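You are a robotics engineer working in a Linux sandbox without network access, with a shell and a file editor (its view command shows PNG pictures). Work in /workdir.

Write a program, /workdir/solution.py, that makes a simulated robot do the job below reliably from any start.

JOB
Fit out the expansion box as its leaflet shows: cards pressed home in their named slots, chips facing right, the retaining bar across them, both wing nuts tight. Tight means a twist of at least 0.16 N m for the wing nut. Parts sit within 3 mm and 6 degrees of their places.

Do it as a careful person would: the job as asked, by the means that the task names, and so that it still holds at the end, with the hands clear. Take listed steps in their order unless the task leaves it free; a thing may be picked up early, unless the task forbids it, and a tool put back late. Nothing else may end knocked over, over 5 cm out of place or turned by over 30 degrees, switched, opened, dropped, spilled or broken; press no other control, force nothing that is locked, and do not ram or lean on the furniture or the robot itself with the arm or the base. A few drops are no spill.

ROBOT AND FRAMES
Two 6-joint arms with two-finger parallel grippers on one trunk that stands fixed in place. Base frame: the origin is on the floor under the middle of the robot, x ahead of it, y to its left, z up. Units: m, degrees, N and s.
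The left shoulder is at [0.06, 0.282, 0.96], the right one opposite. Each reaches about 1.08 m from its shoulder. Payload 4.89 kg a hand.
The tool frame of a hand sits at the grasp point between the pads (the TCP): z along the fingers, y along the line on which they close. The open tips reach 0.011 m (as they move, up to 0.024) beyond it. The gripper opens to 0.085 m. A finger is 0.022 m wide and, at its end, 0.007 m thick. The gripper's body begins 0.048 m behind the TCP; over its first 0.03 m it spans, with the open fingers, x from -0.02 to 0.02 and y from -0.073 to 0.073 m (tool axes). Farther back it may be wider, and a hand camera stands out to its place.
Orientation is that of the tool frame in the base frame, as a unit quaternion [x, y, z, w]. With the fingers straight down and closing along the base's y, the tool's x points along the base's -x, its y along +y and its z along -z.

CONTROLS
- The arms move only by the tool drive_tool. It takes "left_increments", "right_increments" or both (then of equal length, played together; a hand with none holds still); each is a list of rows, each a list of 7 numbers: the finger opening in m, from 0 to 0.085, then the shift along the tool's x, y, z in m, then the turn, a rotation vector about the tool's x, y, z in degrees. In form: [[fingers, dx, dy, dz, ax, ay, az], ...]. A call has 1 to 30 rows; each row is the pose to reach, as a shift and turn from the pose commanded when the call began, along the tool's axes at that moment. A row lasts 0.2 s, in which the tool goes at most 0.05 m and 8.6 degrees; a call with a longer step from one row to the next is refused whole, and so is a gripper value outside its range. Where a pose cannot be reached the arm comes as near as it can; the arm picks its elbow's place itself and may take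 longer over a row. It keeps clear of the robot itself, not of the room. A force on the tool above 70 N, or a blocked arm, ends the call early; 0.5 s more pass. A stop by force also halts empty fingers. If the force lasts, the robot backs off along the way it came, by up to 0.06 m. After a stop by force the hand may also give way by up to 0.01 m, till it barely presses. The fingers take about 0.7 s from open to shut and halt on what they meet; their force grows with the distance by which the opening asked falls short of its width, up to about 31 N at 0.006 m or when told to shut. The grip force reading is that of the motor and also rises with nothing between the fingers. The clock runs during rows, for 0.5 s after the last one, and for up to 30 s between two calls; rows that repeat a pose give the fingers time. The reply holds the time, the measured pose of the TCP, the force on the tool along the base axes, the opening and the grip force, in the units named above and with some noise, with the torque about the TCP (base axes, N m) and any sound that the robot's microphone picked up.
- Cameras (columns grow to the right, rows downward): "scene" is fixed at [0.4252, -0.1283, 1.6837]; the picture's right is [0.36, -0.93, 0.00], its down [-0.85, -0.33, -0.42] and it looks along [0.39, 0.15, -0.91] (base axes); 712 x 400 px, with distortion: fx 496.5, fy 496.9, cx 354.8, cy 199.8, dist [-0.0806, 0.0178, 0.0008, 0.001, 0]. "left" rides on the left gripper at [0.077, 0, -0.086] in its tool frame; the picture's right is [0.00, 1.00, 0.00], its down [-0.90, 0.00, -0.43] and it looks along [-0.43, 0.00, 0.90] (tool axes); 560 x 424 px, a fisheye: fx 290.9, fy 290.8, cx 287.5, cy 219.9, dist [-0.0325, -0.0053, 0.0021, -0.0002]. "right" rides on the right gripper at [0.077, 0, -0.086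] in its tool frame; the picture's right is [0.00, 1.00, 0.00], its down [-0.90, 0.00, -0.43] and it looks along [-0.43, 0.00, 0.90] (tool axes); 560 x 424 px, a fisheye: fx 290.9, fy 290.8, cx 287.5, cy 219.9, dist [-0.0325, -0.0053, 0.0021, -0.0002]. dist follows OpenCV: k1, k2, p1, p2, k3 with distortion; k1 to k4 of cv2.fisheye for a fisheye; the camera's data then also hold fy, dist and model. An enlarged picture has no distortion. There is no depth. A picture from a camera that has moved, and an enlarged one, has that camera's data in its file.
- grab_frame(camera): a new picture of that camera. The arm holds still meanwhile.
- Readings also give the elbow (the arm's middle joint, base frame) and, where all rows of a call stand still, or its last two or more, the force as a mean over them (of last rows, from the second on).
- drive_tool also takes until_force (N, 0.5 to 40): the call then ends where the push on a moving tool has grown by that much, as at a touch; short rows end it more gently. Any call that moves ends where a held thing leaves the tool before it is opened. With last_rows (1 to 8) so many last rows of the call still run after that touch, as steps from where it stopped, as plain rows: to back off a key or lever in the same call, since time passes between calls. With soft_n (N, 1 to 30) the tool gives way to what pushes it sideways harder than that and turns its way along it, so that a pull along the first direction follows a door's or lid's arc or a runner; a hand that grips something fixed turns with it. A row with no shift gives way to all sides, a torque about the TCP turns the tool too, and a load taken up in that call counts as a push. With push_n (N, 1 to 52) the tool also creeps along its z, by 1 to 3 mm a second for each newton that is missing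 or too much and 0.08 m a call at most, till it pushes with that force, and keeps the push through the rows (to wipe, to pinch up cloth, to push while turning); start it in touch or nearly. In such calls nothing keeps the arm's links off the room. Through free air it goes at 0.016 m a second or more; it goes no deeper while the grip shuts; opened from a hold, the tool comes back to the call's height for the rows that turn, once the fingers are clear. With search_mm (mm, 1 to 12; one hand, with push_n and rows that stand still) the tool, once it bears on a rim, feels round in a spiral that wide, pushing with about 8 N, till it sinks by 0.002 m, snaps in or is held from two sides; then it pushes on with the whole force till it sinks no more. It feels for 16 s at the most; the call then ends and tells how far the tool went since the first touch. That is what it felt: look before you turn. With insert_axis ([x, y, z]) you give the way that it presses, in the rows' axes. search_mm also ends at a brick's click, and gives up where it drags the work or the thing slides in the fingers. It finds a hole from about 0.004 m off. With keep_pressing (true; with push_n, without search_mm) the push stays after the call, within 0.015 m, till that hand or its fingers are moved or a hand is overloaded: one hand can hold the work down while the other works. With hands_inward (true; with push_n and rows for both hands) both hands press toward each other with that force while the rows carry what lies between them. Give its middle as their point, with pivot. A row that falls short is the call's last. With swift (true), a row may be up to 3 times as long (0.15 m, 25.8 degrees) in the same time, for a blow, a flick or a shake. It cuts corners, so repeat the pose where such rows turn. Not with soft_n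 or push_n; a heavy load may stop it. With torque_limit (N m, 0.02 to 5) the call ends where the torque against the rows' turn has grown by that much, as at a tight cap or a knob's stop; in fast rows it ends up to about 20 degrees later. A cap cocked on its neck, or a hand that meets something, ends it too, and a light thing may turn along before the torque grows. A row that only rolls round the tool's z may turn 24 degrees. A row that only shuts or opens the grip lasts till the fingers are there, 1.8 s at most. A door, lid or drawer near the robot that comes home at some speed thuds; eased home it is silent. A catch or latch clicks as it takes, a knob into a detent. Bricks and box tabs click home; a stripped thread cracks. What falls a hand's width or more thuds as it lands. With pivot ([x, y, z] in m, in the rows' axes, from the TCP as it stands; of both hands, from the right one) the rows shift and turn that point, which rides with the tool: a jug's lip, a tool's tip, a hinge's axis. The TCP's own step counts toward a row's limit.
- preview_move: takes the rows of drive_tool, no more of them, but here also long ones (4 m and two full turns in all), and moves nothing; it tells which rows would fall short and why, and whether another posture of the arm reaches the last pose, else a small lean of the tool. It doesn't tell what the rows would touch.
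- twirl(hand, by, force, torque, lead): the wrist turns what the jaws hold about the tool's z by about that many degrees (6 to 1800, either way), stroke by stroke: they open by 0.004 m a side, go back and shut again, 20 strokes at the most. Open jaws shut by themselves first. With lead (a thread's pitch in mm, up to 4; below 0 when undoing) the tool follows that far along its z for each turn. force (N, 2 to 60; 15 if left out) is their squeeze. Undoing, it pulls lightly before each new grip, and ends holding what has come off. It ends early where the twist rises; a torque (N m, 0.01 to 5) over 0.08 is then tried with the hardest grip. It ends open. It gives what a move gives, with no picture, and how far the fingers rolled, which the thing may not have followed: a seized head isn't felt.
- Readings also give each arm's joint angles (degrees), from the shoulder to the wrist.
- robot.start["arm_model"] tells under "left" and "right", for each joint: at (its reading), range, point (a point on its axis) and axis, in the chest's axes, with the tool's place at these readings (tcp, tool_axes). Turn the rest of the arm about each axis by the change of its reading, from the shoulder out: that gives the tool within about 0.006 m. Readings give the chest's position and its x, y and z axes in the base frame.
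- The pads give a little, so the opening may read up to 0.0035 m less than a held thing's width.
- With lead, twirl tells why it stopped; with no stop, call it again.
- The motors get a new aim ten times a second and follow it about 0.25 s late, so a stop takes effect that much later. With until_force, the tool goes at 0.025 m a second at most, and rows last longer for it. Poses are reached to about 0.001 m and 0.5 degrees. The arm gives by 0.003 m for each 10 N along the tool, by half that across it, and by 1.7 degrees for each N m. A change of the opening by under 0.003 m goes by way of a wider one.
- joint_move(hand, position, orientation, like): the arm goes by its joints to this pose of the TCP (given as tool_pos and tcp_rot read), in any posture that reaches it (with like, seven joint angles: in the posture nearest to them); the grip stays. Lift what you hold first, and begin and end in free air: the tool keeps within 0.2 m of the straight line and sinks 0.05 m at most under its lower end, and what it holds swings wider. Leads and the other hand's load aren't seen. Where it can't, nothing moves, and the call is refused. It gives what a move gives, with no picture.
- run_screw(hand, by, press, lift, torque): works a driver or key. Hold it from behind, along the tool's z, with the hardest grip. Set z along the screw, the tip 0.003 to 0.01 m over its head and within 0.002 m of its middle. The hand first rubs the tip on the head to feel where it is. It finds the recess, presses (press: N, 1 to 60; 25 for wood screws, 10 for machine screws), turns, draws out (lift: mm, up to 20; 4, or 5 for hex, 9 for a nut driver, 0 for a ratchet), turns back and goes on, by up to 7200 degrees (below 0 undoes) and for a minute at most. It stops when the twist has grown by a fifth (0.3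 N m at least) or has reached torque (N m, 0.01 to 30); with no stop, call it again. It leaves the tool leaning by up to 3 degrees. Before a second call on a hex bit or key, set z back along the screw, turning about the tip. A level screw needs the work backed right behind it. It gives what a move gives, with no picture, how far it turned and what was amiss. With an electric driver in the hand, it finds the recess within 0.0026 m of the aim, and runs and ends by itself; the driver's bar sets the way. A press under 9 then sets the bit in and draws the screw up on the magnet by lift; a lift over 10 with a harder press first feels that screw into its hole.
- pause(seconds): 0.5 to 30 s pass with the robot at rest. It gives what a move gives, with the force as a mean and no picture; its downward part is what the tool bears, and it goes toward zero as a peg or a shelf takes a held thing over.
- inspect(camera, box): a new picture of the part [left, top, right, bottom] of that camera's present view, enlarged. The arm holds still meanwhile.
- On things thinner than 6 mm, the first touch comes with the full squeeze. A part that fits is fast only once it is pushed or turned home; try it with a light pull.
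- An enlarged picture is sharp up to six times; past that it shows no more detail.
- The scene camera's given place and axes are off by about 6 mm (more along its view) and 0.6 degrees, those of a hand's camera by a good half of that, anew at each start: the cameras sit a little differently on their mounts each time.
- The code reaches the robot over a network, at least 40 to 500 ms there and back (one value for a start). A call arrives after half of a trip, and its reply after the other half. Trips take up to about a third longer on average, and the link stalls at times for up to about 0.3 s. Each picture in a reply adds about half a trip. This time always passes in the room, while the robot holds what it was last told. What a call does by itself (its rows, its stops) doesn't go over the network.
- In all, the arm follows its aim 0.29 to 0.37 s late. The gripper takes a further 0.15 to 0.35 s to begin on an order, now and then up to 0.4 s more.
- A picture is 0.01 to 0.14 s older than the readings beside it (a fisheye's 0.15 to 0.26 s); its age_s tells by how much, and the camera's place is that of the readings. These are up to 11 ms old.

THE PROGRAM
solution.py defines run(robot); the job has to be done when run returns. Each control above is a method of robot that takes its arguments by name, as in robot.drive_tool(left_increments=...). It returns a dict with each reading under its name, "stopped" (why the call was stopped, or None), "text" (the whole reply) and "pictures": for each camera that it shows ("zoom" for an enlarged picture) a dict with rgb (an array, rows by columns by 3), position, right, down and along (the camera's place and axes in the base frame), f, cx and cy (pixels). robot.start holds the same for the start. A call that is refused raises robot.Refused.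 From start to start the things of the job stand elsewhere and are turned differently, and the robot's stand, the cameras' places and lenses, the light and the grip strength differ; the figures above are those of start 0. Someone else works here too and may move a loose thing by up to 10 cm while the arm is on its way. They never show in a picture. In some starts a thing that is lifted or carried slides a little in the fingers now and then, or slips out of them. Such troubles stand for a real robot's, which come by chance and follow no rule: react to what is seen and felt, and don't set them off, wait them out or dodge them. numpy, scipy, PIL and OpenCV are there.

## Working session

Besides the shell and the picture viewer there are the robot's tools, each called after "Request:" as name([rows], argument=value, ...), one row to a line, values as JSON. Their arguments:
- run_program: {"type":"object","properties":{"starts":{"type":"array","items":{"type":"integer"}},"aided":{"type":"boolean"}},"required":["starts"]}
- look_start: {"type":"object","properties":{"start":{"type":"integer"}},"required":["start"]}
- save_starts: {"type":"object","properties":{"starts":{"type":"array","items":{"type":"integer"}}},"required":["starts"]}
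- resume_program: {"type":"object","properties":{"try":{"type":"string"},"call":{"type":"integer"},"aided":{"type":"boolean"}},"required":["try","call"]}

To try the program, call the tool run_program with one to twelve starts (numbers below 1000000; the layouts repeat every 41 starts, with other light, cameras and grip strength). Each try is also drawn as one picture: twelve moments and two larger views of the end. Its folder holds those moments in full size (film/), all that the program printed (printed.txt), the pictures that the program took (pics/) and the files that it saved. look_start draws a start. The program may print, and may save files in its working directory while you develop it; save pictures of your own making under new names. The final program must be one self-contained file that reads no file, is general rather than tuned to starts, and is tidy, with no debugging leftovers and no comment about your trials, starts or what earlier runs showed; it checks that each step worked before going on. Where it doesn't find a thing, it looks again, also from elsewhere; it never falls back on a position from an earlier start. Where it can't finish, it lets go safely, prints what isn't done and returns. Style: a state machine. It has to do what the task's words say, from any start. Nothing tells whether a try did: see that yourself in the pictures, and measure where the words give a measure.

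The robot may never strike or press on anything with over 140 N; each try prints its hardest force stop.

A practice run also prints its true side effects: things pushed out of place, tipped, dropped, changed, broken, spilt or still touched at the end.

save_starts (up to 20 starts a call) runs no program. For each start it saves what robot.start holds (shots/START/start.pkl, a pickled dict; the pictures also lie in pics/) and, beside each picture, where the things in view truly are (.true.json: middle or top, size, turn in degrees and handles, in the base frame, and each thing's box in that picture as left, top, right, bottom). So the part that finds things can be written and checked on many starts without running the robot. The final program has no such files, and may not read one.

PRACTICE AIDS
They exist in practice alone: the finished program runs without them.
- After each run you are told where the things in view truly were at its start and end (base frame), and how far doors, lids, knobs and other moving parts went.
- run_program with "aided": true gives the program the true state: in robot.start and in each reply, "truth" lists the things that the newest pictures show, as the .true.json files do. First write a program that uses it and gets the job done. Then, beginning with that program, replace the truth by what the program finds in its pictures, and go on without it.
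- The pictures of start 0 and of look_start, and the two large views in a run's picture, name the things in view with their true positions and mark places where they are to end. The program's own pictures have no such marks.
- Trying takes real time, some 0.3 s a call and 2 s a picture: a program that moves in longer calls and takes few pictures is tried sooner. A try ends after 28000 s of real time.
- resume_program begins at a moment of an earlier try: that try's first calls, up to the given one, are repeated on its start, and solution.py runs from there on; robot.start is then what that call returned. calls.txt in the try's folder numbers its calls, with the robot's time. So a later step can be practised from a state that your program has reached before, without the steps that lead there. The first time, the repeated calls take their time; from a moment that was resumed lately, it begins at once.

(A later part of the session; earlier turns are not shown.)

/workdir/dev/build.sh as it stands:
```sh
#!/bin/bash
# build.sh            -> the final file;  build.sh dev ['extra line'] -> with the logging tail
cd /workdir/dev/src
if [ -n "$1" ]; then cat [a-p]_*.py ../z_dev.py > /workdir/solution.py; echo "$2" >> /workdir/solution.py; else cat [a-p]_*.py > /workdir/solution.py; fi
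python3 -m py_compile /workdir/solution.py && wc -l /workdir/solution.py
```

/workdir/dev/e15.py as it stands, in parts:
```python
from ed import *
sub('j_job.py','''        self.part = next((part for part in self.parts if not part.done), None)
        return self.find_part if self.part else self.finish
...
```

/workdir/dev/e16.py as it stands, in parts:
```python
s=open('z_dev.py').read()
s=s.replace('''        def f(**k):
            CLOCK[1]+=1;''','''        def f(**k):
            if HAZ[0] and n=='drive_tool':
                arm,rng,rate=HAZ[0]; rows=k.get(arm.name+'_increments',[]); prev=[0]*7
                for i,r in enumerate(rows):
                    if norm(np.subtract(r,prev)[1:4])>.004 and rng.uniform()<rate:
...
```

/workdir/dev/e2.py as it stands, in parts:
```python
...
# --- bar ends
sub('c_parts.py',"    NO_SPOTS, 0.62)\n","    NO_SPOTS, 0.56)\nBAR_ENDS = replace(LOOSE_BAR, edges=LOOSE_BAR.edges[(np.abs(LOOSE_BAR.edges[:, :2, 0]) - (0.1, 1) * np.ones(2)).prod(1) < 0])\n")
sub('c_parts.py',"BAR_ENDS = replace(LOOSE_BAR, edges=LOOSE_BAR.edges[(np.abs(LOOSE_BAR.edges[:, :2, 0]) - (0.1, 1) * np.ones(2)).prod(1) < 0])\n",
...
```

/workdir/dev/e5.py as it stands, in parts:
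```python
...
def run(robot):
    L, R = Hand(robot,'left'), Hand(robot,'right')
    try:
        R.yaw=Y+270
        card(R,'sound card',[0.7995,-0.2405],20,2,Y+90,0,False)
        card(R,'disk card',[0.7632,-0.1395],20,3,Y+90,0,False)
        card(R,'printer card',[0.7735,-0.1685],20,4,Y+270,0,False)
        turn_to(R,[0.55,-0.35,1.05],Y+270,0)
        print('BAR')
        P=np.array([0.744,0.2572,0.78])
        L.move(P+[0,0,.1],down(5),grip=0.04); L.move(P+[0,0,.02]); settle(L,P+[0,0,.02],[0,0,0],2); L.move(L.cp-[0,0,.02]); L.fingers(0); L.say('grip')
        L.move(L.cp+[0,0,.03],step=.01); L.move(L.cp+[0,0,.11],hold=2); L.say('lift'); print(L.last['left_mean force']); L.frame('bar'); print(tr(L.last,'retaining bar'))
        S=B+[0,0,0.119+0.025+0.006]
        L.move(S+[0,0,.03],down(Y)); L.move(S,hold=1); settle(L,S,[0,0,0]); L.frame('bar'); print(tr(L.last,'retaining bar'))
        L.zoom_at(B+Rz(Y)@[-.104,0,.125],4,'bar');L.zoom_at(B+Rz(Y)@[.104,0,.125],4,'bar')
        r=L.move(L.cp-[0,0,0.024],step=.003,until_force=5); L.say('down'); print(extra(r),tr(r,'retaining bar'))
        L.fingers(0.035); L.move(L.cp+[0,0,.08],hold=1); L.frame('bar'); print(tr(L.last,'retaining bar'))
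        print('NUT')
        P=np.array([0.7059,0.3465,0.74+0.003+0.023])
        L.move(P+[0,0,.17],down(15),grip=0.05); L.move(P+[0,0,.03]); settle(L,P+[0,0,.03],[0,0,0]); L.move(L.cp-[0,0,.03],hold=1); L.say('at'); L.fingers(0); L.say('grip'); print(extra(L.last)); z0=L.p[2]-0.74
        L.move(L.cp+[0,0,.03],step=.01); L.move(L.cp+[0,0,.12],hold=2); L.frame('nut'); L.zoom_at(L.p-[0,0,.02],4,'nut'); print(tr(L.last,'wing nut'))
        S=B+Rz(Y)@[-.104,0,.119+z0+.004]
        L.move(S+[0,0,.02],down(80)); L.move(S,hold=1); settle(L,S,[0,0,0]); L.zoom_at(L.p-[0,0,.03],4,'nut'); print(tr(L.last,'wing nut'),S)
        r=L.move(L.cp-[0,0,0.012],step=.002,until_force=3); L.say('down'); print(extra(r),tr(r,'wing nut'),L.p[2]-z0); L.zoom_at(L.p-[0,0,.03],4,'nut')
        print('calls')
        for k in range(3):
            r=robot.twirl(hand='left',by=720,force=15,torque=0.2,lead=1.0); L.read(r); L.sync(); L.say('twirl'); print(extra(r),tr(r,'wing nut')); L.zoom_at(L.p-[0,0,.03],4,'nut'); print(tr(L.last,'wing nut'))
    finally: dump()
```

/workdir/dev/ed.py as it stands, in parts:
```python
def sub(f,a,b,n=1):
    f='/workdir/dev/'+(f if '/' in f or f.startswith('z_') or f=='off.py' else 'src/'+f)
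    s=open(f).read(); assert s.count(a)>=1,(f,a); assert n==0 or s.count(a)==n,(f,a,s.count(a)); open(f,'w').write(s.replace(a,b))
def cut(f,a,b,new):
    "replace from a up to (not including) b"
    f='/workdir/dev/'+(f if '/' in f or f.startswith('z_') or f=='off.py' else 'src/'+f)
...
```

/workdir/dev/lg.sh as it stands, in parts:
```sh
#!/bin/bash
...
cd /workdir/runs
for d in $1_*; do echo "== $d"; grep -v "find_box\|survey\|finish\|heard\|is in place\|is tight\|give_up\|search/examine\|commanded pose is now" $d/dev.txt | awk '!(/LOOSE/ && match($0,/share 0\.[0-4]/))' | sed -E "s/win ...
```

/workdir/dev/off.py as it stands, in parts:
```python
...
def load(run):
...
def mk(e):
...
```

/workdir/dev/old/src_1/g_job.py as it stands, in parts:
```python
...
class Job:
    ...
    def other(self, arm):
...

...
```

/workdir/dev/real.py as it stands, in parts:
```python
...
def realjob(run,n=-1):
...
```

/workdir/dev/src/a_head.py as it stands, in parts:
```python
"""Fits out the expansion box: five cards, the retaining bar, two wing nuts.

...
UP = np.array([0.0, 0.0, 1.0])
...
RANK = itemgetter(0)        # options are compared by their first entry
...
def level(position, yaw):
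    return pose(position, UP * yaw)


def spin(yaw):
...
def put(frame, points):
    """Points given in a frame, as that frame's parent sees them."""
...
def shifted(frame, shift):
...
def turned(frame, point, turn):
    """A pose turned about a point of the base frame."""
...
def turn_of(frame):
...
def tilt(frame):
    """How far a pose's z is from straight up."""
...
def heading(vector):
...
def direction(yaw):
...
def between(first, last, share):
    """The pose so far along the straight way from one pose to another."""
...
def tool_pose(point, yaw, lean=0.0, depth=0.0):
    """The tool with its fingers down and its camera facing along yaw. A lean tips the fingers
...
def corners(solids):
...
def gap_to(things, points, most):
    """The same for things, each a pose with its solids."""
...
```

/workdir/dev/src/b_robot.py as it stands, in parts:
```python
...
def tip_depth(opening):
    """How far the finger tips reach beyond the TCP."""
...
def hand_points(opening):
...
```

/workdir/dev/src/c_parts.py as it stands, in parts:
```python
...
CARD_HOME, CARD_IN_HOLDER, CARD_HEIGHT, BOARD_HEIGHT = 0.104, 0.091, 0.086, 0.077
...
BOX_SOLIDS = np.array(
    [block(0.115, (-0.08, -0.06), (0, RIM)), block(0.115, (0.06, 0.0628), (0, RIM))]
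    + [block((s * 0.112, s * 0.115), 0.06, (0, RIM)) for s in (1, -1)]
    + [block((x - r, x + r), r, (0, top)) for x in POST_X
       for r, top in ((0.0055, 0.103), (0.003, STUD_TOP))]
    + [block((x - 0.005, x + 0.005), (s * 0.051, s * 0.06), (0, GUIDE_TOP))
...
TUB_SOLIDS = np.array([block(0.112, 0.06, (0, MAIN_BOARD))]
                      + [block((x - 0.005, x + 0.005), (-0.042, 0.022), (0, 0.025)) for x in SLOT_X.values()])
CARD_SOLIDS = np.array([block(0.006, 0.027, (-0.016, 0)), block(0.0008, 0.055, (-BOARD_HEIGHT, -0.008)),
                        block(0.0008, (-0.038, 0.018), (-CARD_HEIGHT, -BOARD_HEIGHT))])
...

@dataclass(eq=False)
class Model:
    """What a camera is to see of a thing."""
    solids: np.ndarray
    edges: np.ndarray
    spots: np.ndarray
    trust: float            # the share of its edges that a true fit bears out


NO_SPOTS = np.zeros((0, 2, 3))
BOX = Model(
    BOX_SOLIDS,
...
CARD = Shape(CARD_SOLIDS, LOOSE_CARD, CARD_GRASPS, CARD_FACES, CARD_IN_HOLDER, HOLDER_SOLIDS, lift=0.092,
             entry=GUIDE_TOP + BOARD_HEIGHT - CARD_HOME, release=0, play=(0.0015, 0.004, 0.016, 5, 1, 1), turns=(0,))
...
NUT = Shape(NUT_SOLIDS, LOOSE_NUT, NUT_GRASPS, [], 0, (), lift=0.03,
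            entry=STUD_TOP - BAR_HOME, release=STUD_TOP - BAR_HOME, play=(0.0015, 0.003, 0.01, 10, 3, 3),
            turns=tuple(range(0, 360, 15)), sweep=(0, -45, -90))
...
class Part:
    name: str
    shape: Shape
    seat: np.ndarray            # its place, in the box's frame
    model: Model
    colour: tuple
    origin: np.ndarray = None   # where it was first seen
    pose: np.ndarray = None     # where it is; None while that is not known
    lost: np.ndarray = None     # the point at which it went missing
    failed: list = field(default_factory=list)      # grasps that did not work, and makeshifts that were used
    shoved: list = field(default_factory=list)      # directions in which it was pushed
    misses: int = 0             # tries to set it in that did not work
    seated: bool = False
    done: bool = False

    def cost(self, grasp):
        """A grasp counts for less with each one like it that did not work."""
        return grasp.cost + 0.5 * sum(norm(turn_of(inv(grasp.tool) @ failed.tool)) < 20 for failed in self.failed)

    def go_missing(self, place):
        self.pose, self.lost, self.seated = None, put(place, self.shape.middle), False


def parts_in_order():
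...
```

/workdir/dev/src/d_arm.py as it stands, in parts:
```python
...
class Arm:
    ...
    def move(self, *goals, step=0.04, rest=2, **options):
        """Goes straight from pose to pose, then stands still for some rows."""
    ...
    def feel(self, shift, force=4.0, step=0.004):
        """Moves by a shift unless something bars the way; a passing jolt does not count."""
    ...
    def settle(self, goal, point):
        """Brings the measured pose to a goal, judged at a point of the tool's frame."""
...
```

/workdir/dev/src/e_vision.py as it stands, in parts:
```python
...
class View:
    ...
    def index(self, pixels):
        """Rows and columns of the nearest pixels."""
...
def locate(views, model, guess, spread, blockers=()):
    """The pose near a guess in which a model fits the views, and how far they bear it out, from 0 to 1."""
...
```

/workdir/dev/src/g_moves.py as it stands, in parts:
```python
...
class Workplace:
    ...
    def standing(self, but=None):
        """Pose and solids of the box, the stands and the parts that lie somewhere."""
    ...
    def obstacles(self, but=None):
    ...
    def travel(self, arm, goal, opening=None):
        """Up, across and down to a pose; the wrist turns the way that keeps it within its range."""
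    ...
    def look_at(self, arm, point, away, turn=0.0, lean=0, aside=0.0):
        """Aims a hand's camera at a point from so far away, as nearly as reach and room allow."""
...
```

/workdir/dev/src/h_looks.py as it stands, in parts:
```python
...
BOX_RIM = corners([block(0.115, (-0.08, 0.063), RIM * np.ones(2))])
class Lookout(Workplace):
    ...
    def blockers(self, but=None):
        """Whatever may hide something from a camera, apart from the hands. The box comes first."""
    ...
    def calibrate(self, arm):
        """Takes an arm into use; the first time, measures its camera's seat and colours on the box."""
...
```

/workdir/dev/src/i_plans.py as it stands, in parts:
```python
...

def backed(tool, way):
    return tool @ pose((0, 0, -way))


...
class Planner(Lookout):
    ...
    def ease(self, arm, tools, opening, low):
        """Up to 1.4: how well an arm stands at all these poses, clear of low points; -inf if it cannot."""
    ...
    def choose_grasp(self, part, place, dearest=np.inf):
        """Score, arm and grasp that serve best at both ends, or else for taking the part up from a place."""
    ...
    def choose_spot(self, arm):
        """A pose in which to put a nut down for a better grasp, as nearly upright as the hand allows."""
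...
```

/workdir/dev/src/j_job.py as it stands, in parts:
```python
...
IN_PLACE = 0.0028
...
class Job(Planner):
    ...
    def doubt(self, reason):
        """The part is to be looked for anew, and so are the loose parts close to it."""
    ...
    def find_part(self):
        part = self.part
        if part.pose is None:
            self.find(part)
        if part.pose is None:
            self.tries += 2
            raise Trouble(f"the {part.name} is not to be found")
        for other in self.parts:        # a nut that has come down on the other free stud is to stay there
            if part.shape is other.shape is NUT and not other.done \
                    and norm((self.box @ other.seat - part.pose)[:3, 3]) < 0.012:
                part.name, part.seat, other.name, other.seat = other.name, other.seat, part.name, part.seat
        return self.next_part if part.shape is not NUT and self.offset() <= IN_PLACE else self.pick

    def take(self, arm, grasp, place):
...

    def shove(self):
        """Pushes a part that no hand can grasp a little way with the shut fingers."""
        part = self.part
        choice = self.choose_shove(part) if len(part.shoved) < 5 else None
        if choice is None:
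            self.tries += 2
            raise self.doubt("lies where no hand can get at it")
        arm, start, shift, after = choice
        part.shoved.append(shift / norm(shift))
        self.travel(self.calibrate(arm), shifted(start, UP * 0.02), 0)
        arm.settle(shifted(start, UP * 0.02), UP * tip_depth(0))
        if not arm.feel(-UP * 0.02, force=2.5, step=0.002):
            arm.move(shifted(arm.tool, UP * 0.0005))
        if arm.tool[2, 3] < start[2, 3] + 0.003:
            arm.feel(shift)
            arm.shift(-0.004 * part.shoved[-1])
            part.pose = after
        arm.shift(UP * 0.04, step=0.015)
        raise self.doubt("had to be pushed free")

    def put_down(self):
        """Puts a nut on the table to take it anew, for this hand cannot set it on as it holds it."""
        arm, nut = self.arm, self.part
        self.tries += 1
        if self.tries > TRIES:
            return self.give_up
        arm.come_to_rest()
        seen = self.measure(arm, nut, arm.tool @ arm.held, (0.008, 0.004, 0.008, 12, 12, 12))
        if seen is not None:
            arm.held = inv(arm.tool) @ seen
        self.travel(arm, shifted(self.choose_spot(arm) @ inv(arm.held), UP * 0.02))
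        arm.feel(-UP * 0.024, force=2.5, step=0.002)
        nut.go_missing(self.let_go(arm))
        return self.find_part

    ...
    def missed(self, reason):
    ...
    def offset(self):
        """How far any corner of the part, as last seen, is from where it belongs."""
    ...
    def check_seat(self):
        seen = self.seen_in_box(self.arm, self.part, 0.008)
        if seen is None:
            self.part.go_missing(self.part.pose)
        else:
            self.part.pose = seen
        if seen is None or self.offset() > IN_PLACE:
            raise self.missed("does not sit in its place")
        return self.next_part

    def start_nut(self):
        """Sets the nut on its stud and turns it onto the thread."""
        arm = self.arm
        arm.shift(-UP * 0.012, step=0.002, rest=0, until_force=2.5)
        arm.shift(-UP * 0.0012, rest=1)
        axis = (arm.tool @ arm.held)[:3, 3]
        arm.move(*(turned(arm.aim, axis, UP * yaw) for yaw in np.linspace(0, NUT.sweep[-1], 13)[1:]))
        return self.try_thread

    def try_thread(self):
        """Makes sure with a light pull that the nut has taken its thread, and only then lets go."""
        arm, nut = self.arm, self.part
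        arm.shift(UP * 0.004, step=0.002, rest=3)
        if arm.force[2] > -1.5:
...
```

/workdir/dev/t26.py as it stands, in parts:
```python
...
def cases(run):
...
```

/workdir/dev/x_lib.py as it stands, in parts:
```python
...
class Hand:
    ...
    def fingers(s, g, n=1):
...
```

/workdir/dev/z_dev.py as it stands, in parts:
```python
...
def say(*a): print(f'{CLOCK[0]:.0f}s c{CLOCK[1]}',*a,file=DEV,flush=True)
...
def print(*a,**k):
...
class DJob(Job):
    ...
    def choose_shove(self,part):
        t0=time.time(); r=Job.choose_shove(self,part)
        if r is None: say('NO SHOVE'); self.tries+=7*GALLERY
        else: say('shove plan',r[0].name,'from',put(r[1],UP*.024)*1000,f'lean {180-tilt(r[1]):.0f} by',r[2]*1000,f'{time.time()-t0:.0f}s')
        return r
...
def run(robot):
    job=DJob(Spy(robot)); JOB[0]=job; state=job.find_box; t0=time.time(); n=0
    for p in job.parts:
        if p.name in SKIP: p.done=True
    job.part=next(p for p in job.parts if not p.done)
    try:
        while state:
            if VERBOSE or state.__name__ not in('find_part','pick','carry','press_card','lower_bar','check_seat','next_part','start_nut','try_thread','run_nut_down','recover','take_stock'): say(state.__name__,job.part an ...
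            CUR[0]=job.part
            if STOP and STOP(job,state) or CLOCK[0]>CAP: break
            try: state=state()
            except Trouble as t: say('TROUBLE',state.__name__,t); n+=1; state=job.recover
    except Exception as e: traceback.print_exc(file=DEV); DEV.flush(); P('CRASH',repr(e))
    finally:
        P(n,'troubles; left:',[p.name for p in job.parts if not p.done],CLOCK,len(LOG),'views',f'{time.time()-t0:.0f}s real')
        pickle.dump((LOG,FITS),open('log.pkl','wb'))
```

```bash
cd /workdir/dev; cat off.py mv.py | head -70; python3 - <<'E'
import pickle
for run,names in (('045_start165',['expansion box']),('045_start169',['video card'])):
    L,F=pickle.load(open(f'../runs/{run}/log.pkl','rb')); last=None
    for i,l in enumerate(L):
        for t in l['truth']:
            if t['name'] in names:
                k=(tuple(t['centre']),t['yaw'],t['tilt'])
                if k!=last: print(run,i,l['clock'],l['tag'][-4:],k)
                last=k
E
```

```text
"offline harness: load the sources, make Views out of logs"
import glob,os,pickle,types,time,sys
SRC=sorted(os.path.basename(p) for p in glob.glob('/workdir/dev/src/[a-p]_*.py'))
for n in SRC: exec(compile(open('/workdir/dev/src/'+n).read(),n,'exec'))
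from PIL import Image, ImageDraw
from geo import stack
np.set_printoptions(precision=4,suppress=True,linewidth=170)
class FArm:
    def __init__(s,name): s.name=name
def load(run):
    return pickle.load(open((glob.glob(f'/workdir/runs/{run}/log.pkl')+glob.glob(f'/workdir/runs/{run}_*/log.pkl'))[0],'rb'))
def mk(e):
    a=FArm(e['hand']); a.tool=e['tool']; a.width=e['width']; a.mount=e['mount']; a.balance=e['balance']; a.partner=a; v=View(a,e['pic']); v.e=e; v.hands=e.get('hands',v.hands); return v
def tr(e,name): return [t for t in e['truth'] if t['name']==name]
def tbox(L,e=None):
    for x in ([e] if e else [])+L:
        t=tr(x,'expansion box')
        if t: return level((*t[0]['centre'][:2],.74),t[0]['yaw'])@pose((0,.0085,0))
def tpose(t,shape):
    c=np.array(t['centre'],float); return level(c+UP*{CARD:.043,BAR:.004,NUT:-.0083}[shape],t['yaw'])
def draw(v,pts=(),scale=1,label='',col='magenta',im=None):
    if im is None:
        im=Image.fromarray(np.clip(v.image,0,255).astype(np.uint8)); im=im.resize((int(im.width*scale),int(im.height*scale)),Image.LANCZOS)
    d=ImageDraw.Draw(im)
    if len(pts):
        for u in (v.pixels(pts)+.5)*scale: d.rectangle([u[0]-.6,u[1]-.6,u[0]+.4,u[1]+.4],fill=col)
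    d.text((3,3),label,fill='cyan'); return im
def sheet(ims,cols=3,name='a'):
    w=max(i.width for i in ims); h=max(i.height for i in ims); S=Image.new('RGB',(w*min(cols,len(ims)),h*((len(ims)+cols-1)//cols)))
    for k,i in enumerate(ims): S.paste(i,(k%cols*w,k//cols*h))
    S.save(f'/workdir/view/{name}.png')
def model_of(name,loose=False):
    if loose: return LOOSE_BAR if 'bar' in name else LOOSE_NUT if 'nut' in name else LOOSE_CARD
    return BOX if 'box' in name else BAR_MODEL if 'bar' in name else NUT_MODEL if 'nut' in name else card_model(COLOURS[name.split()[0]])
def fakejob(L,n):
    "a Job with the state of view n, roughly"
    import lay
    j=Job(types.SimpleNamespace(start=lay.start(0))); e=L[n]; j.box=e['box']; j.backdrop=e['backdrop']; return j
"mv.py RUN:v12 RUN:f30 ... : views from several runs"
from off import *
ims=[]; sc=float(os.environ.get('S',.7)); cache_={}
for arg in sys.argv[1:]:
    run,a=arg.split(':')
    if run not in cache_: cache_.clear(); cache_[run]=load(run)
    L,F=cache_[run]
    if a[0]=='v': e=L[int(a[1:])]; ims.append(draw(mk(e),(),sc,arg))
    else:
        f=F[int(a[1:])]; v=mk(L[f['views'][-1]]); v.arm.mount=f['mount']; m=model_of(f['name'],f.get('loose'))
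        ims.append(draw(v,put(f['place'],visible(v,m,f['place'],f['blockers'])[:,0]),sc,f"{arg} {f['share']:.2f}"))
sheet(ims,int(os.environ.get('C',3)))
045_start165 0 [0.0, 0] ['_run_module_as_main', '_run_code', '__init__'] ((0.841, -0.022, 0.8), -85.0, 0)
045_start165 74 [576.9, 306] ['carry', 'carry', 'measure_box', 'view'] ((0.832, 0.036, 0.8), -91.0, 0)
045_start169 0 [0.0, 0] ['_run_module_as_main', '_run_code', '__init__'] ((0.775, -0.142, 0.788), 103.0, 2)
045_start169 46 [334.6, 178] ['find', 'search', 'search', 'view'] ((0.717, 0.047, 0.784), -178.0, 93)
045_start169 51 [407.1, 200] ['_run_code', 'hand_over', 'measure_offered', 'view'] ((0.721, 0.067, 0.939), 135.0, 42)
045_start169 55 [447.7, 216] ['carry', 'carry', 'measure_box', 'view'] ((0.719, 0.102, 0.923), -87.0, 0)
045_start169 58 [466.1, 228] ['carry', 'measure_held', 'side_views', 'view'] ((0.719, 0.102, 0.844), -87.0, 0)
045_start169 60 [492.3, 243] ['check_seat', 'seen_in_box', 'measure_box', 'view'] ((0.718, 0.102, 0.801), -87.0, 0)
045_start169 77 [684.2, 323] ['find', 'search', 'search', 'view'] ((0.718, 0.103, 0.801), -87.0, 1)
045_start169 82 [751.8, 347] ['_run_code', 'hand_over', 'measure_offered', 'view'] ((0.718, 0.104, 0.801), -76.0, 90)
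045_start169 150 [1611.7, 716] ['search', 'seen_in_box', 'measure_box', 'view'] ((0.723, 0.103, 0.798), -87.0, 90)
```

```bash
cd /workdir/dev; S=.75 C=3 python3 mv.py 045_start165:v69 045_start165:v70 045_start165:v73 045_start165:v74 045_start165:v75 045_start165:v78; grep -n "" ../runs/045_start165/calls.txt | sed -n 294,310p | cut -c1-220
```

```text
294:294 558.3 s pause
295:295 559.5 s drive_tool
296:296 560.8 s pause
297:297 562.0 s drive_tool
298:298 563.2 s pause
299:299 564.5 s drive_tool
300:300 567.3 s drive_tool
301:301 568.8 s drive_tool
302:302 570.5 s drive_tool
303:303 571.9 s drive_tool
304:304 575.7 s drive_tool
305:305 576.9 s pause
306:306 577.1 s inspect
307:307 579.8 s drive_tool
308:308 581.0 s pause
309:309 581.3 s grab_frame
310:310 582.8 s inspect
```

View /workdir/view/a.png

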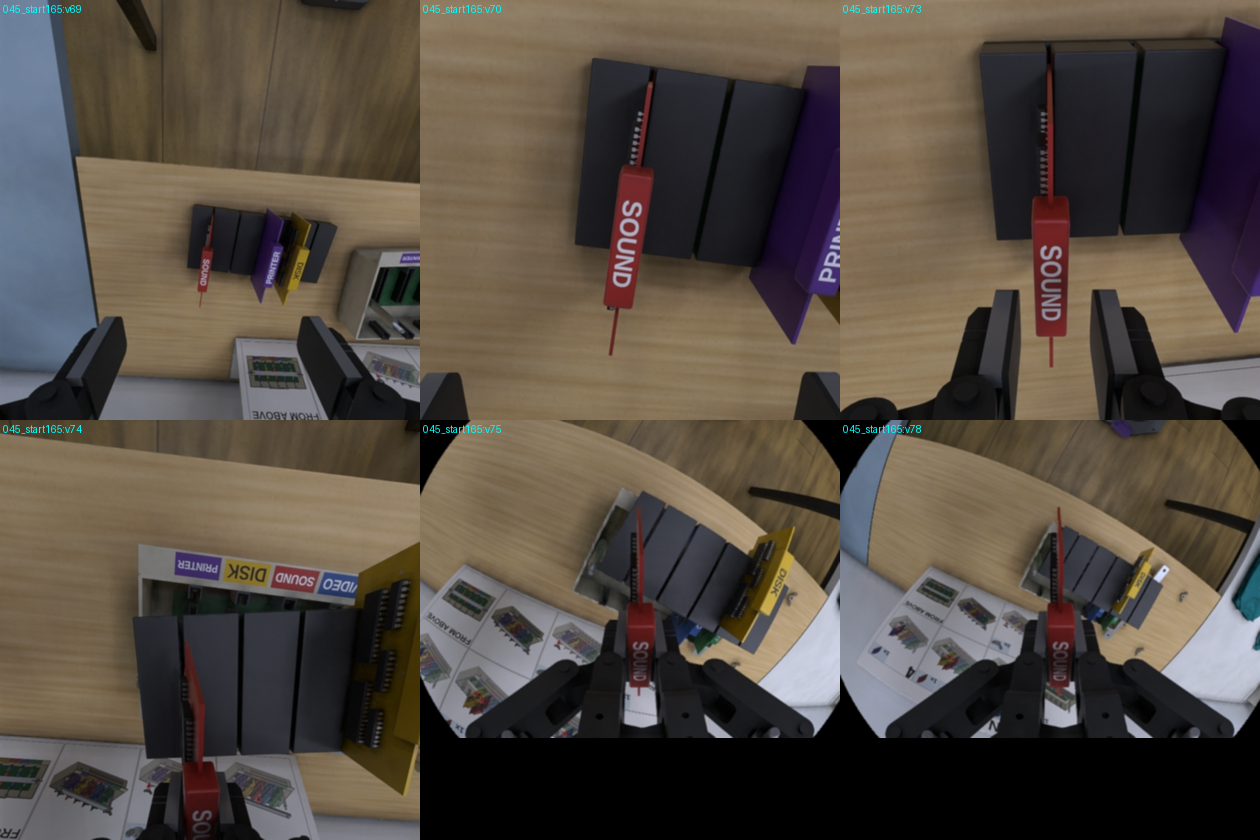

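```bash
cd /workdir/dev; S=.75 C=3 python3 mv.py 045_start169:v78 045_start169:v81 045_start169:v82 045_start169:v100 045_start169:v104 045_start169:v128; grep "NO GRASP" ../runs/045_start178/dev.txt | cut -c1-260
```

```text
211s c141 NO GRASP memory card [[-0.01701, 0.81442, -0.58003, 0.76357], [-0.02107, -0.58028, -0.81415, -0.23771], [-0.99963, -0.00163, 0.02703, 0.74626], [0.0, 0.0, 0.0, 1.0]]
276s c169 NO GRASP memory card [[-0.01705, 0.7412, -0.67107, 0.74964], [-0.02541, -0.67127, -0.74077, -0.23243], [-0.99953, 0.00442, 0.03028, 0.74629], [0.0, 0.0, 0.0, 1.0]]
317s c183 NO GRASP memory card [[-0.0251, 0.74179, -0.67016, 0.74958], [-0.0237, -0.67063, -0.74142, -0.23257], [-0.9994, -0.00272, 0.03442, 0.74706], [0.0, 0.0, 0.0, 1.0]]
```

View /workdir/view/a.png

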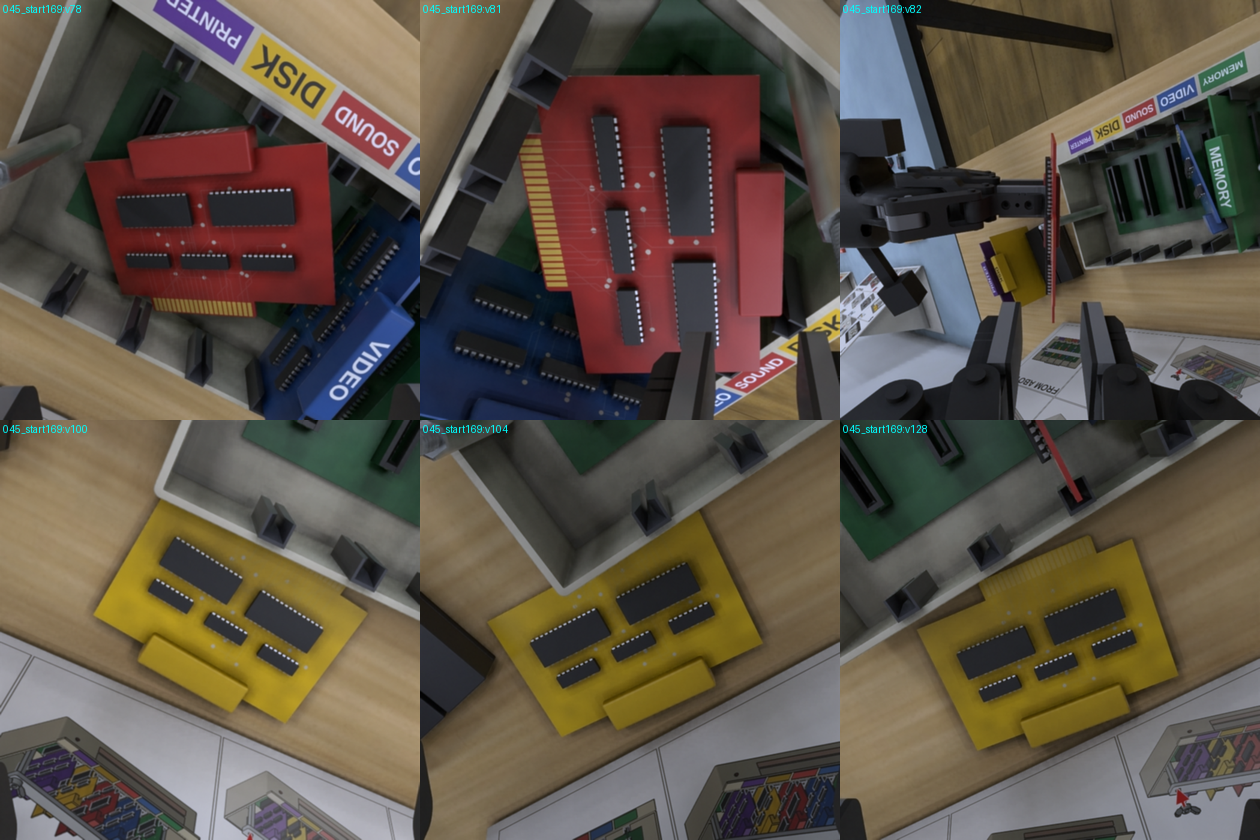

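```bash
cd /workdir/dev; cat > t46.py <<'E'
from off import *
import sys
out=[]
for run in sys.argv[1:]:
    L,F=load(run); parts=parts_in_order(); names=[p.name for p in parts]
    for n,e in enumerate(L):
        if 'check_seat' in e['tag'] and 'measure_box' in e['tag'] and e['part'] in ('printer card','retaining bar','sound card'):
            k=names.index(e['part']); v=mk(e); box=e['box']; row=[]
            for j in range(min(k,5)):
                bl=[(box,BOX_SOLIDS)]+[(box@p.seat,p.shape.solids) for i,p in enumerate(parts[:k+1]) if i!=j]
                g=box@parts[j].seat; place,share=locate([v],parts[j].model,g,(0.002,0.002,0.004,2,2,1),bl)
                pts=corners(CARD_SOLIDS[:2]); row.append(f'{share:.2f}/{norm(put(place,pts)-put(g,pts),axis=1).max()*1000:.1f}')
            print(run[4:],n,e['part'][:7],*row,flush=True)
E
python3 t46.py 045_start169 044_start123 044_start130 044_start138 044_start145 044_start154 044_start156
```

```text
start169 95 sound c 0.48/2.2 0.24/6.4
start169 146 printer 0.69/1.6 0.24/4.0 0.90/1.1 0.05/4.7
start169 165 retaini 0.71/2.2 0.17/6.8 0.83/1.8 0.04/2.1 0.72/1.3
start123 60 sound c 0.80/0.9 0.86/0.5
start123 78 printer 0.81/1.5 0.86/0.6 0.88/0.5 0.85/1.6
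start123 89 retaini 0.80/1.6 0.89/1.6 0.88/1.8 0.78/1.9 0.67/2.4
start130 60 sound c 0.80/1.9 0.86/1.0
start130 78 printer 0.76/1.8 0.82/1.1 0.69/2.3 0.93/2.5
start130 89 retaini 0.71/1.3 0.75/3.1 0.79/0.4 0.99/2.2 0.76/0.7
start138 54 sound c 0.74/1.3 0.86/2.0
start138 58 sound c 0.78/1.5 0.90/2.3
start138 76 printer 0.72/1.3 0.76/1.6 0.73/1.2 0.88/2.8
start138 87 retaini 0.77/1.9 0.74/1.9 0.62/1.6 0.71/4.2 0.56/1.5
start145 54 sound c 0.91/2.7 0.94/3.1
start145 72 printer 0.90/1.4 0.87/0.5 0.86/0.9 1.00/0.9
start145 83 retaini 0.87/2.6 0.94/2.9 0.94/1.4 0.84/1.5 0.77/1.7
start154 66 sound c 0.92/0.9 0.79/2.4
start154 90 printer 0.88/1.8 0.92/1.5 0.81/1.2 0.84/2.8
start154 101 retaini 0.78/1.2 0.81/2.1 0.84/1.7 0.89/1.1 0.78/1.1
start156 61 sound c 0.78/1.0 0.91/1.3
start156 79 printer 0.89/0.9 0.86/1.4 0.91/0.9 0.86/1.6
start156 90 retaini 0.60/1.0 0.68/1.6 0.76/2.8 0.81/4.8 0.72/3.1
```

```bash
cd /workdir/dev; cat lay.py | head -50; grep -l "choose_shove" t*.py; sed -n '/def shoves/,/def choose_spot/p' src/i_plans.py
```

```text
import json,pickle,numpy as np,os
def layout(s):
    th={}
    for c in ['scene','left','right']:
        for t in json.load(open(f'/workdir/shots/{s}/pics/000_{c}.true.json'))['things']:
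            th[(t['name'],tuple(t['centre']))]=t
    T={}
    for k,t in sorted(th.items()): T.setdefault(t['name'],[]).append(t)
    b=T['expansion box'][0]; a=np.radians(b['yaw']); b['origin']=np.array(b['centre'][:2])+0.0085*np.array([-np.sin(a),np.cos(a)])
    return T
def start(s): return pickle.load(open(f'/workdir/shots/{s}/start.pkl','rb'))
t32.py
    def shoves(self, part):
        """Ways to push a part into free space: how promising it is, where a finger tip is to meet the part,
        by what shift it goes on, and the pose in which that should leave the part."""
        shape, things = part.shape, [*self.standing(part), (self.box, TUB_SOLIDS), *self.backdrop]
        skin, middle = shape.skin, put(part.pose, shape.middle)
        body, least = put(part.pose, skin), min(gap_to(things, put(part.pose, skin) + UP * 0.002, 0) - 0.0008, -0.001)
        for yaw, aside in itertools.product(range(0, 360, 30), (0, 0.4, -0.4, 0.8, -0.8) if shape is not NUT else (0,)):
            along, across, _ = put(inv(level(middle, yaw)), body).T
            lane = body[np.argsort(along)][np.abs(across[np.argsort(along)] - aside * across.max()) < 0.006]
            for top in {lane[0, 2], lane[:, 2].max()}:
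                height = max(top - 0.0045, self.table + 0.0008)
                tip = np.r_[lane[np.argmax(lane[:, 2] > height + 0.001), :2], height]
                lever = (middle - tip) * (1, 1, 0)
                for way in (0.012, 0.025, 0.04, 0.06):
                    shift = way * direction(yaw)
                    turn = np.degrees(np.cross(shift, lever) / (0.3 * shape.radius ** 2 + lever @ lever))
                    after = shifted(turned(part.pose, tip, turn * (shape is not NUT)), shift)
                    if gap_to(things, put(after, skin) + UP * 0.002, 0) < least:
                        break
                    yield gap_to(things, put(after, shape.middle)[None] + UP * 0.03, 0.1) + way / 4, tip, shift, after

    def choose_shove(self, part):
        """Arm, first pose and shift of a push after which a part is likely to be grasped; None if there is none."""
        low, options = self.obstacles(but=part), []
        around = np.vstack([low, put(part.pose, part.shape.skin)])
        shoves = sorted(self.shoves(part), key=RANK, reverse=True)
        inland = self.inland([put(place, part.shape.middle) for place in (part.pose, *(s[3] for s in shoves))])
        dearest = 4.5 if part.shape is NUT else 1.2
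        for promise, tip, shift, after in itertools.compress(shoves, inland[1:] > min(inland[0], 0) - 0.02):
            if len(options) >= 40 or any(norm(after - other[4]) <= 0.015 for other in options):
                continue
            along = shift / norm(shift)
            for lean, arm, roll in itertools.product((0, 20, 40), self.arms, (0, 90, -90, 180)):
                tool = tool_pose(tip, heading(tip - arm.shoulder), lean, tip_depth(0)) @ spin(roll)
                tool = shifted(tool, UP * (tip[2] - put(tool, hand_points(0))[:, 2].min()))
                start, end = shifted(tool, -0.017 * along), shifted(tool, shift - 0.009 * along)
                if self.ease(arm, [start, shifted(start, UP * 0.02), shifted(start, UP * 0.05)], 0, around) > 0 \
                        and self.ease(arm, [tool, between(tool, end, 0.5), end, shifted(end, UP * 0.03)], 0, low) > 0:
                    tried = sum(max(along @ other, 0) ** 2 for other in part.shoved)
                    score = max(self.choose_grasp(part, after, dearest)[0], 20 * promise - 12) - 3 * tried
                    options.append((score, arm, start, (end - start)[:3, 3], after))
                    break
        return max(options, key=RANK)[1:] if options else None

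    def choose_spot(self, arm):
```

```bash
cd /workdir/dev; cat t32.py; grep -c "shove plan" ../runs/0[34]*/dev.txt | grep -v ":0"; grep -h "NO GRASP" ../runs/0[34]*/dev.txt | cut -d' ' -f5,6 | sort | uniq -c
```

```text
"shoves on the NO GRASP cases"
from t26 import *
for run in sys.argv[1:]:
    for name,P in cases(run):
        j,L=realjob(run); k=[p.name for p in j.parts].index(name)
        for p in j.parts[:k]: p.seated=True
        p=j.part=j.parts[k]; p.pose=P; s=f'{run} {name} {(put(inv(j.box),put(P,p.shape.middle))*1000).round()} tilt {tilt(P):.0f}'
        for n in range(3):
            if j.choose_grasp(p,p.pose)[1]: s+=' GRASP'; break
            t0=time.time(); r=j.choose_shove(p)
            if r is None: s+=f' none of {len(list(j.shoves(p)))}'; break
            p.shoved.append(r[2]/norm(r[2])); s+=f' | {r[0].name[0]} lean {180-tilt(r[1]):.0f} by {(r[2]@j.box[:3,:3]*1000).round()[:2]} turn {turn_of(r[3]@inv(p.pose))[2]:.0f} {time.time()-t0:.0f}s'; p.pose=r[3]
        print(s,flush=True)
../runs/038_start12/dev.txt:7
../runs/038_start21/dev.txt:12
../runs/038_start9/dev.txt:6
../runs/039_start28/dev.txt:11
../runs/045_start169/dev.txt:5
../runs/045_start175/dev.txt:1
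../runs/045_start178/dev.txt:1
     16 disk card
     17 left wing
      7 memory card
      1 printer card
      1 retaining bar
     21 right wing
      2 sound card
     33 video card
```

```bash
cd /workdir/dev; cat t26.py real.py; for f in $(grep -l "NO GRASP [a-z]* \(card\|bar\)" ../runs/0[34]*/dev.txt); do echo $f $(grep -c "NO GRASP [a-z]* \(card\|bar\)" $f); done
```

```text
"NO GRASP cases of a run: what blocks"
from real import *
import re,collections
def cases(run):
    seen=[]
    for l in open(f'/workdir/runs/{run}/dev.txt'):
        m=re.search(r'NO GRASP ([a-z ]*) (\[\[.*)',l)
        if m:
            P=np.array(eval(m[2]))
            if all(norm(P[:3,3]-Q[:3,3])>.01 or n!=m[1] for n,Q in seen): seen.append((m[1],P))
    return seen
def desc(g): return f'{"firm" if g.firm else "mk"} w{g.width*1000:.0f} at {(put(g.tool,UP*tip_depth(g.width))*1000).round()} lean {180-tilt(g.tool):.0f}'
if __name__=='__main__':
  for run in sys.argv[1:]:
    for name,P in cases(run):
        j,L=realjob(run); k=[p.name for p in j.parts].index(name)
        for p in j.parts[:k]: p.seated=True
        p=j.parts[k]; p.pose=P; t0=time.time(); r=j.choose_grasp(p,p.pose)[1:]; r=r if r[1] else None; j.part=p
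        print(run,name,'in box frame',(put(inv(j.box),put(P,p.shape.middle))*1000).round(),f'yaw {heading((inv(j.box)@P)[:3,0]):.0f} tilt {tilt(P):.0f}',r and (r[0].name,desc(r[1]),round(180-tilt(P@r[1].tool))),f'{time.time()-t0:.0f}s',flush=True)
from off import *
def realjob(run,n=-1):
    "a Job rebuilt from a log: box, fence; parts from the truth"
    L,F=load(run); import lay
    j=Job(types.SimpleNamespace(start=lay.start(0))); e=L[n]; j.box=e['box']
    lv=[x for x in L if 'leaflet_views' in x['tag']][:3]; last={x['hand']:x for x in L}
    vs=[mk(dict(x,mount=last[x['hand']]['mount'])) for x in lv]; j.fence_off([vs[1],vs[0],vs[2]])
    for a in j.arms: a.calibrated=True
    T=lay.layout(int(run.split('start')[1])%41); j.T=T
    nuts=list(T['wing nut'])
    for p in j.parts:
        t=nuts.pop() if p.shape is NUT else T[p.name][0]
        p.pose=p.origin=tpose(t,p.shape)
        if len(p.shape.stand): j.stands.append((p.pose,p.shape.stand))
    return j,L
../runs/035_start16/dev.txt 1
../runs/037_start13/dev.txt 1
../runs/037_start17/dev.txt 1
../runs/037_start2/dev.txt 1
../runs/037_start3/dev.txt 4
../runs/037_start4/dev.txt 1
../runs/037_start9/dev.txt 1
../runs/038_start12/dev.txt 7
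../runs/038_start21/dev.txt 12
../runs/038_start3/dev.txt 2
../runs/038_start9/dev.txt 6
../runs/039_start28/dev.txt 11
../runs/045_start169/dev.txt 8
../runs/045_start175/dev.txt 1
../runs/045_start178/dev.txt 3
```

```bash
cd /workdir/dev; cp -r src old/src_045; python3 - <<'E'
from ed import *
cut('i_plans.py','''    def shoves(self, part):''','''    def choose_spot(self, arm):''','''    def contacts(self, part, yaw):
        """Where a finger tip may take a part along this way, and whether it has to press on top to do so."""
        middle, body = put(part.pose, part.shape.middle), put(part.pose, part.shape.skin)
        along, across, _ = put(inv(level(middle, yaw)), body).T
        for aside in (0, 0.4, -0.4, 0.8, -0.8) if part.shape is not NUT else (0,):
            lane = body[np.argsort(along)][np.abs(across[np.argsort(along)] - aside * across.max()) < 0.006]
            for top in {lane[0, 2], lane[:, 2].max()}:
                height = max(top - 0.0045, self.table + 0.0008)
                yield np.r_[lane[np.argmax(lane[:, 2] > height + 0.001), :2], height], False
        if part.shape is not NUT and body[:, 2].max() < self.table + 0.018:
            for ahead in (0, 0.5 * along[np.abs(across) < 0.004].max()):
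                tip = middle + ahead * direction(yaw)
                yield np.r_[tip[:2], body[norm((body - tip)[:, :2], axis=1) < 0.014, 2].max() + 0.002], True

    def shoves(self, part):
        """Ways to move a part into free space."""
        shape, things = part.shape, [*self.standing(part), (self.box, TUB_SOLIDS), *self.backdrop]
        least = min(gap_to(things, put(part.pose, shape.skin) + UP * 0.002, 0) - 0.0008, -0.001)
        for yaw in range(0, 360, 30):
            for tip, pressed in self.contacts(part, yaw):
                lever = (put(part.pose, shape.middle) - tip) * (1, 1, 0)
                for way in (0.012, 0.025, 0.04, 0.06) + (0.08, 0.1, 0.125, 0.15) * pressed:
                    shift = way * direction(yaw)
                    turn = np.degrees(np.cross(shift, lever) / (0.3 * shape.radius ** 2 + lever @ lever))
                    after = shifted(turned(part.pose, tip, turn * (shape is not NUT)), shift)
                    if gap_to(things, put(after, shape.skin) + UP * 0.002, 0) < least:
                        break
                    room = gap_to(things, put(after, shape.middle)[None] + UP * 0.03, 0.1)
                    yield Shove(room + min(way, 0.06) / 4, tip, shift, after, pressed)

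    def shoving_hand(self, shove, low, around):
        """An arm that can make a shove, with the tool's first and last pose; None if there is none."""
        along = shove.shift / norm(shove.shift) * (not shove.pressed)
        for lean, arm, roll in itertools.product((0, 20, 40), self.arms, (0, 90, -90, 180)):
            tool = tool_pose(shove.tip, heading(shove.tip - arm.shoulder), lean, tip_depth(0)) @ spin(roll)
            tool = shifted(tool, UP * (shove.tip[2] - put(tool, hand_points(0))[:, 2].min()))
            start, end = shifted(tool, -0.017 * along), shifted(tool, shove.shift - 0.009 * along)
            way = [between(tool, end, share) for share in np.linspace(0, 1, 3 + int(norm(shove.shift) / 0.03))]
            if self.ease(arm, [shifted(start, UP * rise) for rise in (0, 0.02, 0.05)], 0, around) > 0 \\
                    and self.ease(arm, [*way, shifted(end, UP * 0.03)], 0, low) > 0:
                return arm, start, end

    def choose_shove(self, part):
        """A shove after which a part is likely to be grasped, with the hand to make it; None if there is none."""
        low, options = self.obstacles(but=part), []
        around = np.vstack([low, put(part.pose, part.shape.skin)])
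        shoves = sorted(self.shoves(part), key=attrgetter("promise"), reverse=True)
        inland = self.inland([put(place, part.shape.middle) for place in (part.pose, *(s.after for s in shoves))])
        dearest = 4.5 if part.shape is NUT else 1.2
        for shove in itertools.compress(shoves, inland[1:] > min(inland[0], 0) - 0.02):
            if len(options) < 40 and all(norm(shove.after - other[1].after) > 0.015 for other in options):
                hand = self.shoving_hand(shove, low, around)
                if hand:
                    tried = sum(max(shove.shift @ other / norm(shove.shift), 0) ** 2 for other in part.shoved)
                    score = max(self.choose_grasp(part, shove.after, dearest)[0], 20 * shove.promise - 12)
                    options.append((score - 3 * tried, shove, *hand))
        return max(options, key=RANK)[1:] if options else None

''')
sub('i_plans.py','''def backed(tool, way):''','''@dataclass
class Shove:
    """A way to move a part with the tip of the shut fingers."""
    promise: float          # the more room it leaves around the part, the higher
    tip: np.ndarray         # where the tip meets the part
    shift: np.ndarray       # by which it takes the part along
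    after: np.ndarray       # the pose in which that should leave the part
    pressed: bool           # the tip presses on top and drags, rather than pushing from behind


def backed(tool, way):''')
cut('j_job.py','''    def shove(self):''','''    def put_down(self):''','''    def shove(self):
        """Pushes or drags a part that no hand can grasp a little way with the shut fingers."""
        part = self.part
        choice = self.choose_shove(part) if len(part.shoved) < 5 else None
        if choice is None:
            self.tries += 2
            raise self.doubt("lies where no hand can get at it")
        shove, arm, start, end = choice
        part.shoved.append(shove.shift / norm(shove.shift))
        self.travel(self.calibrate(arm), shifted(start, UP * 0.02), 0)
        arm.settle(shifted(start, UP * 0.02), UP * tip_depth(0))
        if not arm.feel(-UP * (0.026 if shove.pressed else 0.02), force=2.5, step=0.002):
            arm.move(shifted(arm.tool, UP * 0.0005))
        if arm.tool[2, 3] < start[2, 3] + (0.006 if shove.pressed else 0.003):
            if shove.pressed:
                arm.shift(shove.shift, step=0.005, push_n=4)
            else:
                arm.feel((end - start)[:3, 3])
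                arm.shift(-0.004 * part.shoved[-1])
            part.pose = shove.after
        arm.shift(UP * 0.04, step=0.015)
        raise self.doubt("had to be pushed free")

''')
sub('z_dev.py','''say('shove plan',r[0].name,'from',put(r[1],UP*.024)*1000,f'lean {180-tilt(r[1]):.0f} by',r[2]*1000,f'{time.time()-t0:.0f}s')''','''say('shove plan','DRAG' if r[0].pressed else 'push',r[1].name,'from',put(r[2],UP*.024)*1000,f'lean {180-tilt(r[2]):.0f} by',r[0].shift*1000,f'{time.time()-t0:.0f}s')''')
# earlier cards
sub('c_parts.py','''    seated: bool = False
''','''    strayed: bool = False       # it has gone missing at some time
    seated: bool = False
''')
sub('c_parts.py','''        self.pose, self.lost, self.seated = None, put(place, self.shape.middle), False
''','''        self.pose, self.lost = None, put(place, self.shape.middle)
        self.strayed, self.seated, self.done = True, False, False
''')
sub('j_job.py','''        return self.next_part if part.shape is not NUT and self.offset() <= IN_PLACE else self.pick
''','''        return self.check_others if part.shape is not NUT and self.offset() <= IN_PLACE else self.pick
''')
sub('j_job.py','''            raise self.missed("does not sit in its place")
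        return self.next_part
''','''            raise self.missed("does not sit in its place")
        return self.check_others

    def check_others(self):
        """A part that had to be fetched back may have dragged a card out; such a card has its turn again."""
        cards = [part for part in self.parts if part.done and part.shape is CARD]
        if self.part.strayed and cards:
            self.look_at(self.arm, put(self.box, UP * CARD_HOME), 0.22)
            view = self.arm.view(put(self.box, BOX_RIM))
            for card in cards:
                seat = self.box @ card.seat
                if locate([view], card.model, seat, (0.002, 0.002, 0.004, 2, 2, 1), self.blockers(card))[1] < 0.4:
                    print(f"the {card.name} is no longer in its place")
                    card.go_missing(seat)
        return self.next_part
''')
sub('z_dev.py',"'check_seat','next_part',","'check_seat','check_others','next_part',")
E
./build.sh; cat > t32.py <<'E'
"shoves on the NO GRASP cases"
from t26 import *
for run in sys.argv[1:]:
    for name,P in cases(run):
        if 'nut' in name: continue
        j,L=realjob(run); k=[p.name for p in j.parts].index(name)
        for p in j.parts[:k]: p.seated=True
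        p=j.part=j.parts[k]; p.pose=P; s=f'{run} {name} {(put(inv(j.box),put(P,p.shape.middle))*1000).round()} tilt {tilt(P):.0f}'
        for n in range(3):
            if j.choose_grasp(p,p.pose)[1]: s+=' GRASP'; break
            t0=time.time(); r=j.choose_shove(p)
            if r is None: s+=f' none of {len(list(j.shoves(p)))}'; break
            h=r[0]; p.shoved.append(h.shift/norm(h.shift)); s+=f' | {"DRAG" if h.pressed else "push"} {r[1].name[0]} lean {180-tilt(r[2]):.0f} by {(h.shift@j.box[:3,:3]*1000).round()[:2]} turn {turn_of(h.after@inv(p.pose))[2]:.0f} {time.time()-t0:.0f}s'; p.pose=h.after
        print(s,flush=True)
E
sed -i 's/j=Job(types.SimpleNamespace(start=lay.start(0)))/j=Job(types.SimpleNamespace(start=lay.start(0),Refused=Trouble))/' real.py off.py
(timeout 550 python3 t32.py 045_start178 045_start169 045_start175 > /tmp/a.txt 2>&1 &  timeout 550 python3 t32.py 039_start28 038_start9 038_start12 038_start21 >/tmp/b.txt 2>&1; wait); cat /tmp/a.txt /tmp/b.txt
```

```text
2363 /workdir/solution.py
045_start178 memory card [172.  96.   5.] tilt 88 | DRAG r lean 0 by [ -4. -11.] turn -0 11s | DRAG r lean 0 by [-2. 12.] turn -0 9s GRASP
045_start178 memory card [172.  85.   5.] tilt 88 | DRAG r lean 0 by [-2. 12.] turn -0 14s | push r lean 0 by [ -4. -11.] turn -8 9s GRASP
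045_start169 disk card [ 60. 108.   4.] tilt 86 | DRAG l lean 0 by [-125.    7.] turn 0 12s | push l lean 0 by [60. -3.] turn 3 19s | push l lean 0 by [10. -7.] turn 6 16s
045_start169 disk card [117. 106.   4.] tilt 86 | DRAG l lean 0 by [-150.    8.] turn 0 5s | push l lean 0 by [60. -3.] turn 5 10s | DRAG l lean 0 by [-11.  -5.] turn 0 8s
045_start169 disk card [ 54. 112.   4.] tilt 86 | DRAG l lean 0 by [-60.   3.] turn -0 7s | DRAG l lean 0 by [60. -3.] turn -0 14s | push l lean 0 by [-11.  -5.] turn -6 7s
045_start175 memory card [ 8.  4. 31.] tilt 93 | push l lean 0 by [ 23. -11.] turn -2 26s GRASP
039_start28 video card [-4. -0. 42.] tilt 100 | push r lean 0 by [ 22. -33.] turn -29 27s GRASP
039_start28 video card [-24.   4.  32.] tilt 90 | push r lean 0 by [-25.  -1.] turn 10 30s GRASP
038_start9 video card [50.  3. 41.] tilt 96 | push l lean 0 by [ -2. -12.] turn 9 39s | push l lean 40 by [ 9. -7.] turn -9 5s none of 18
038_start12 disk card [51.  3. 41.] tilt 96 GRASP
038_start21 video card [-1.  5. 48.] tilt 94 GRASP
038_start21 video card [-13.   2.  47.] tilt 97 GRASP
```

```bash
cd /workdir/dev; sed -i 's/grep -v "find_box/grep -v "check_others [a-z]* [a-z]* [a-z]*$\\|find_box/' lg.sh; ./build.sh dev "NOTURN=True; GALLERY=True; TRIES=12; NDROP=1; RATE=1/24; CAP=2100; DROP=lambda p: p.shape is not NUT; SKIP=['left wing nut','right wing nut']"
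```

```text
2507 /workdir/solution.py
```

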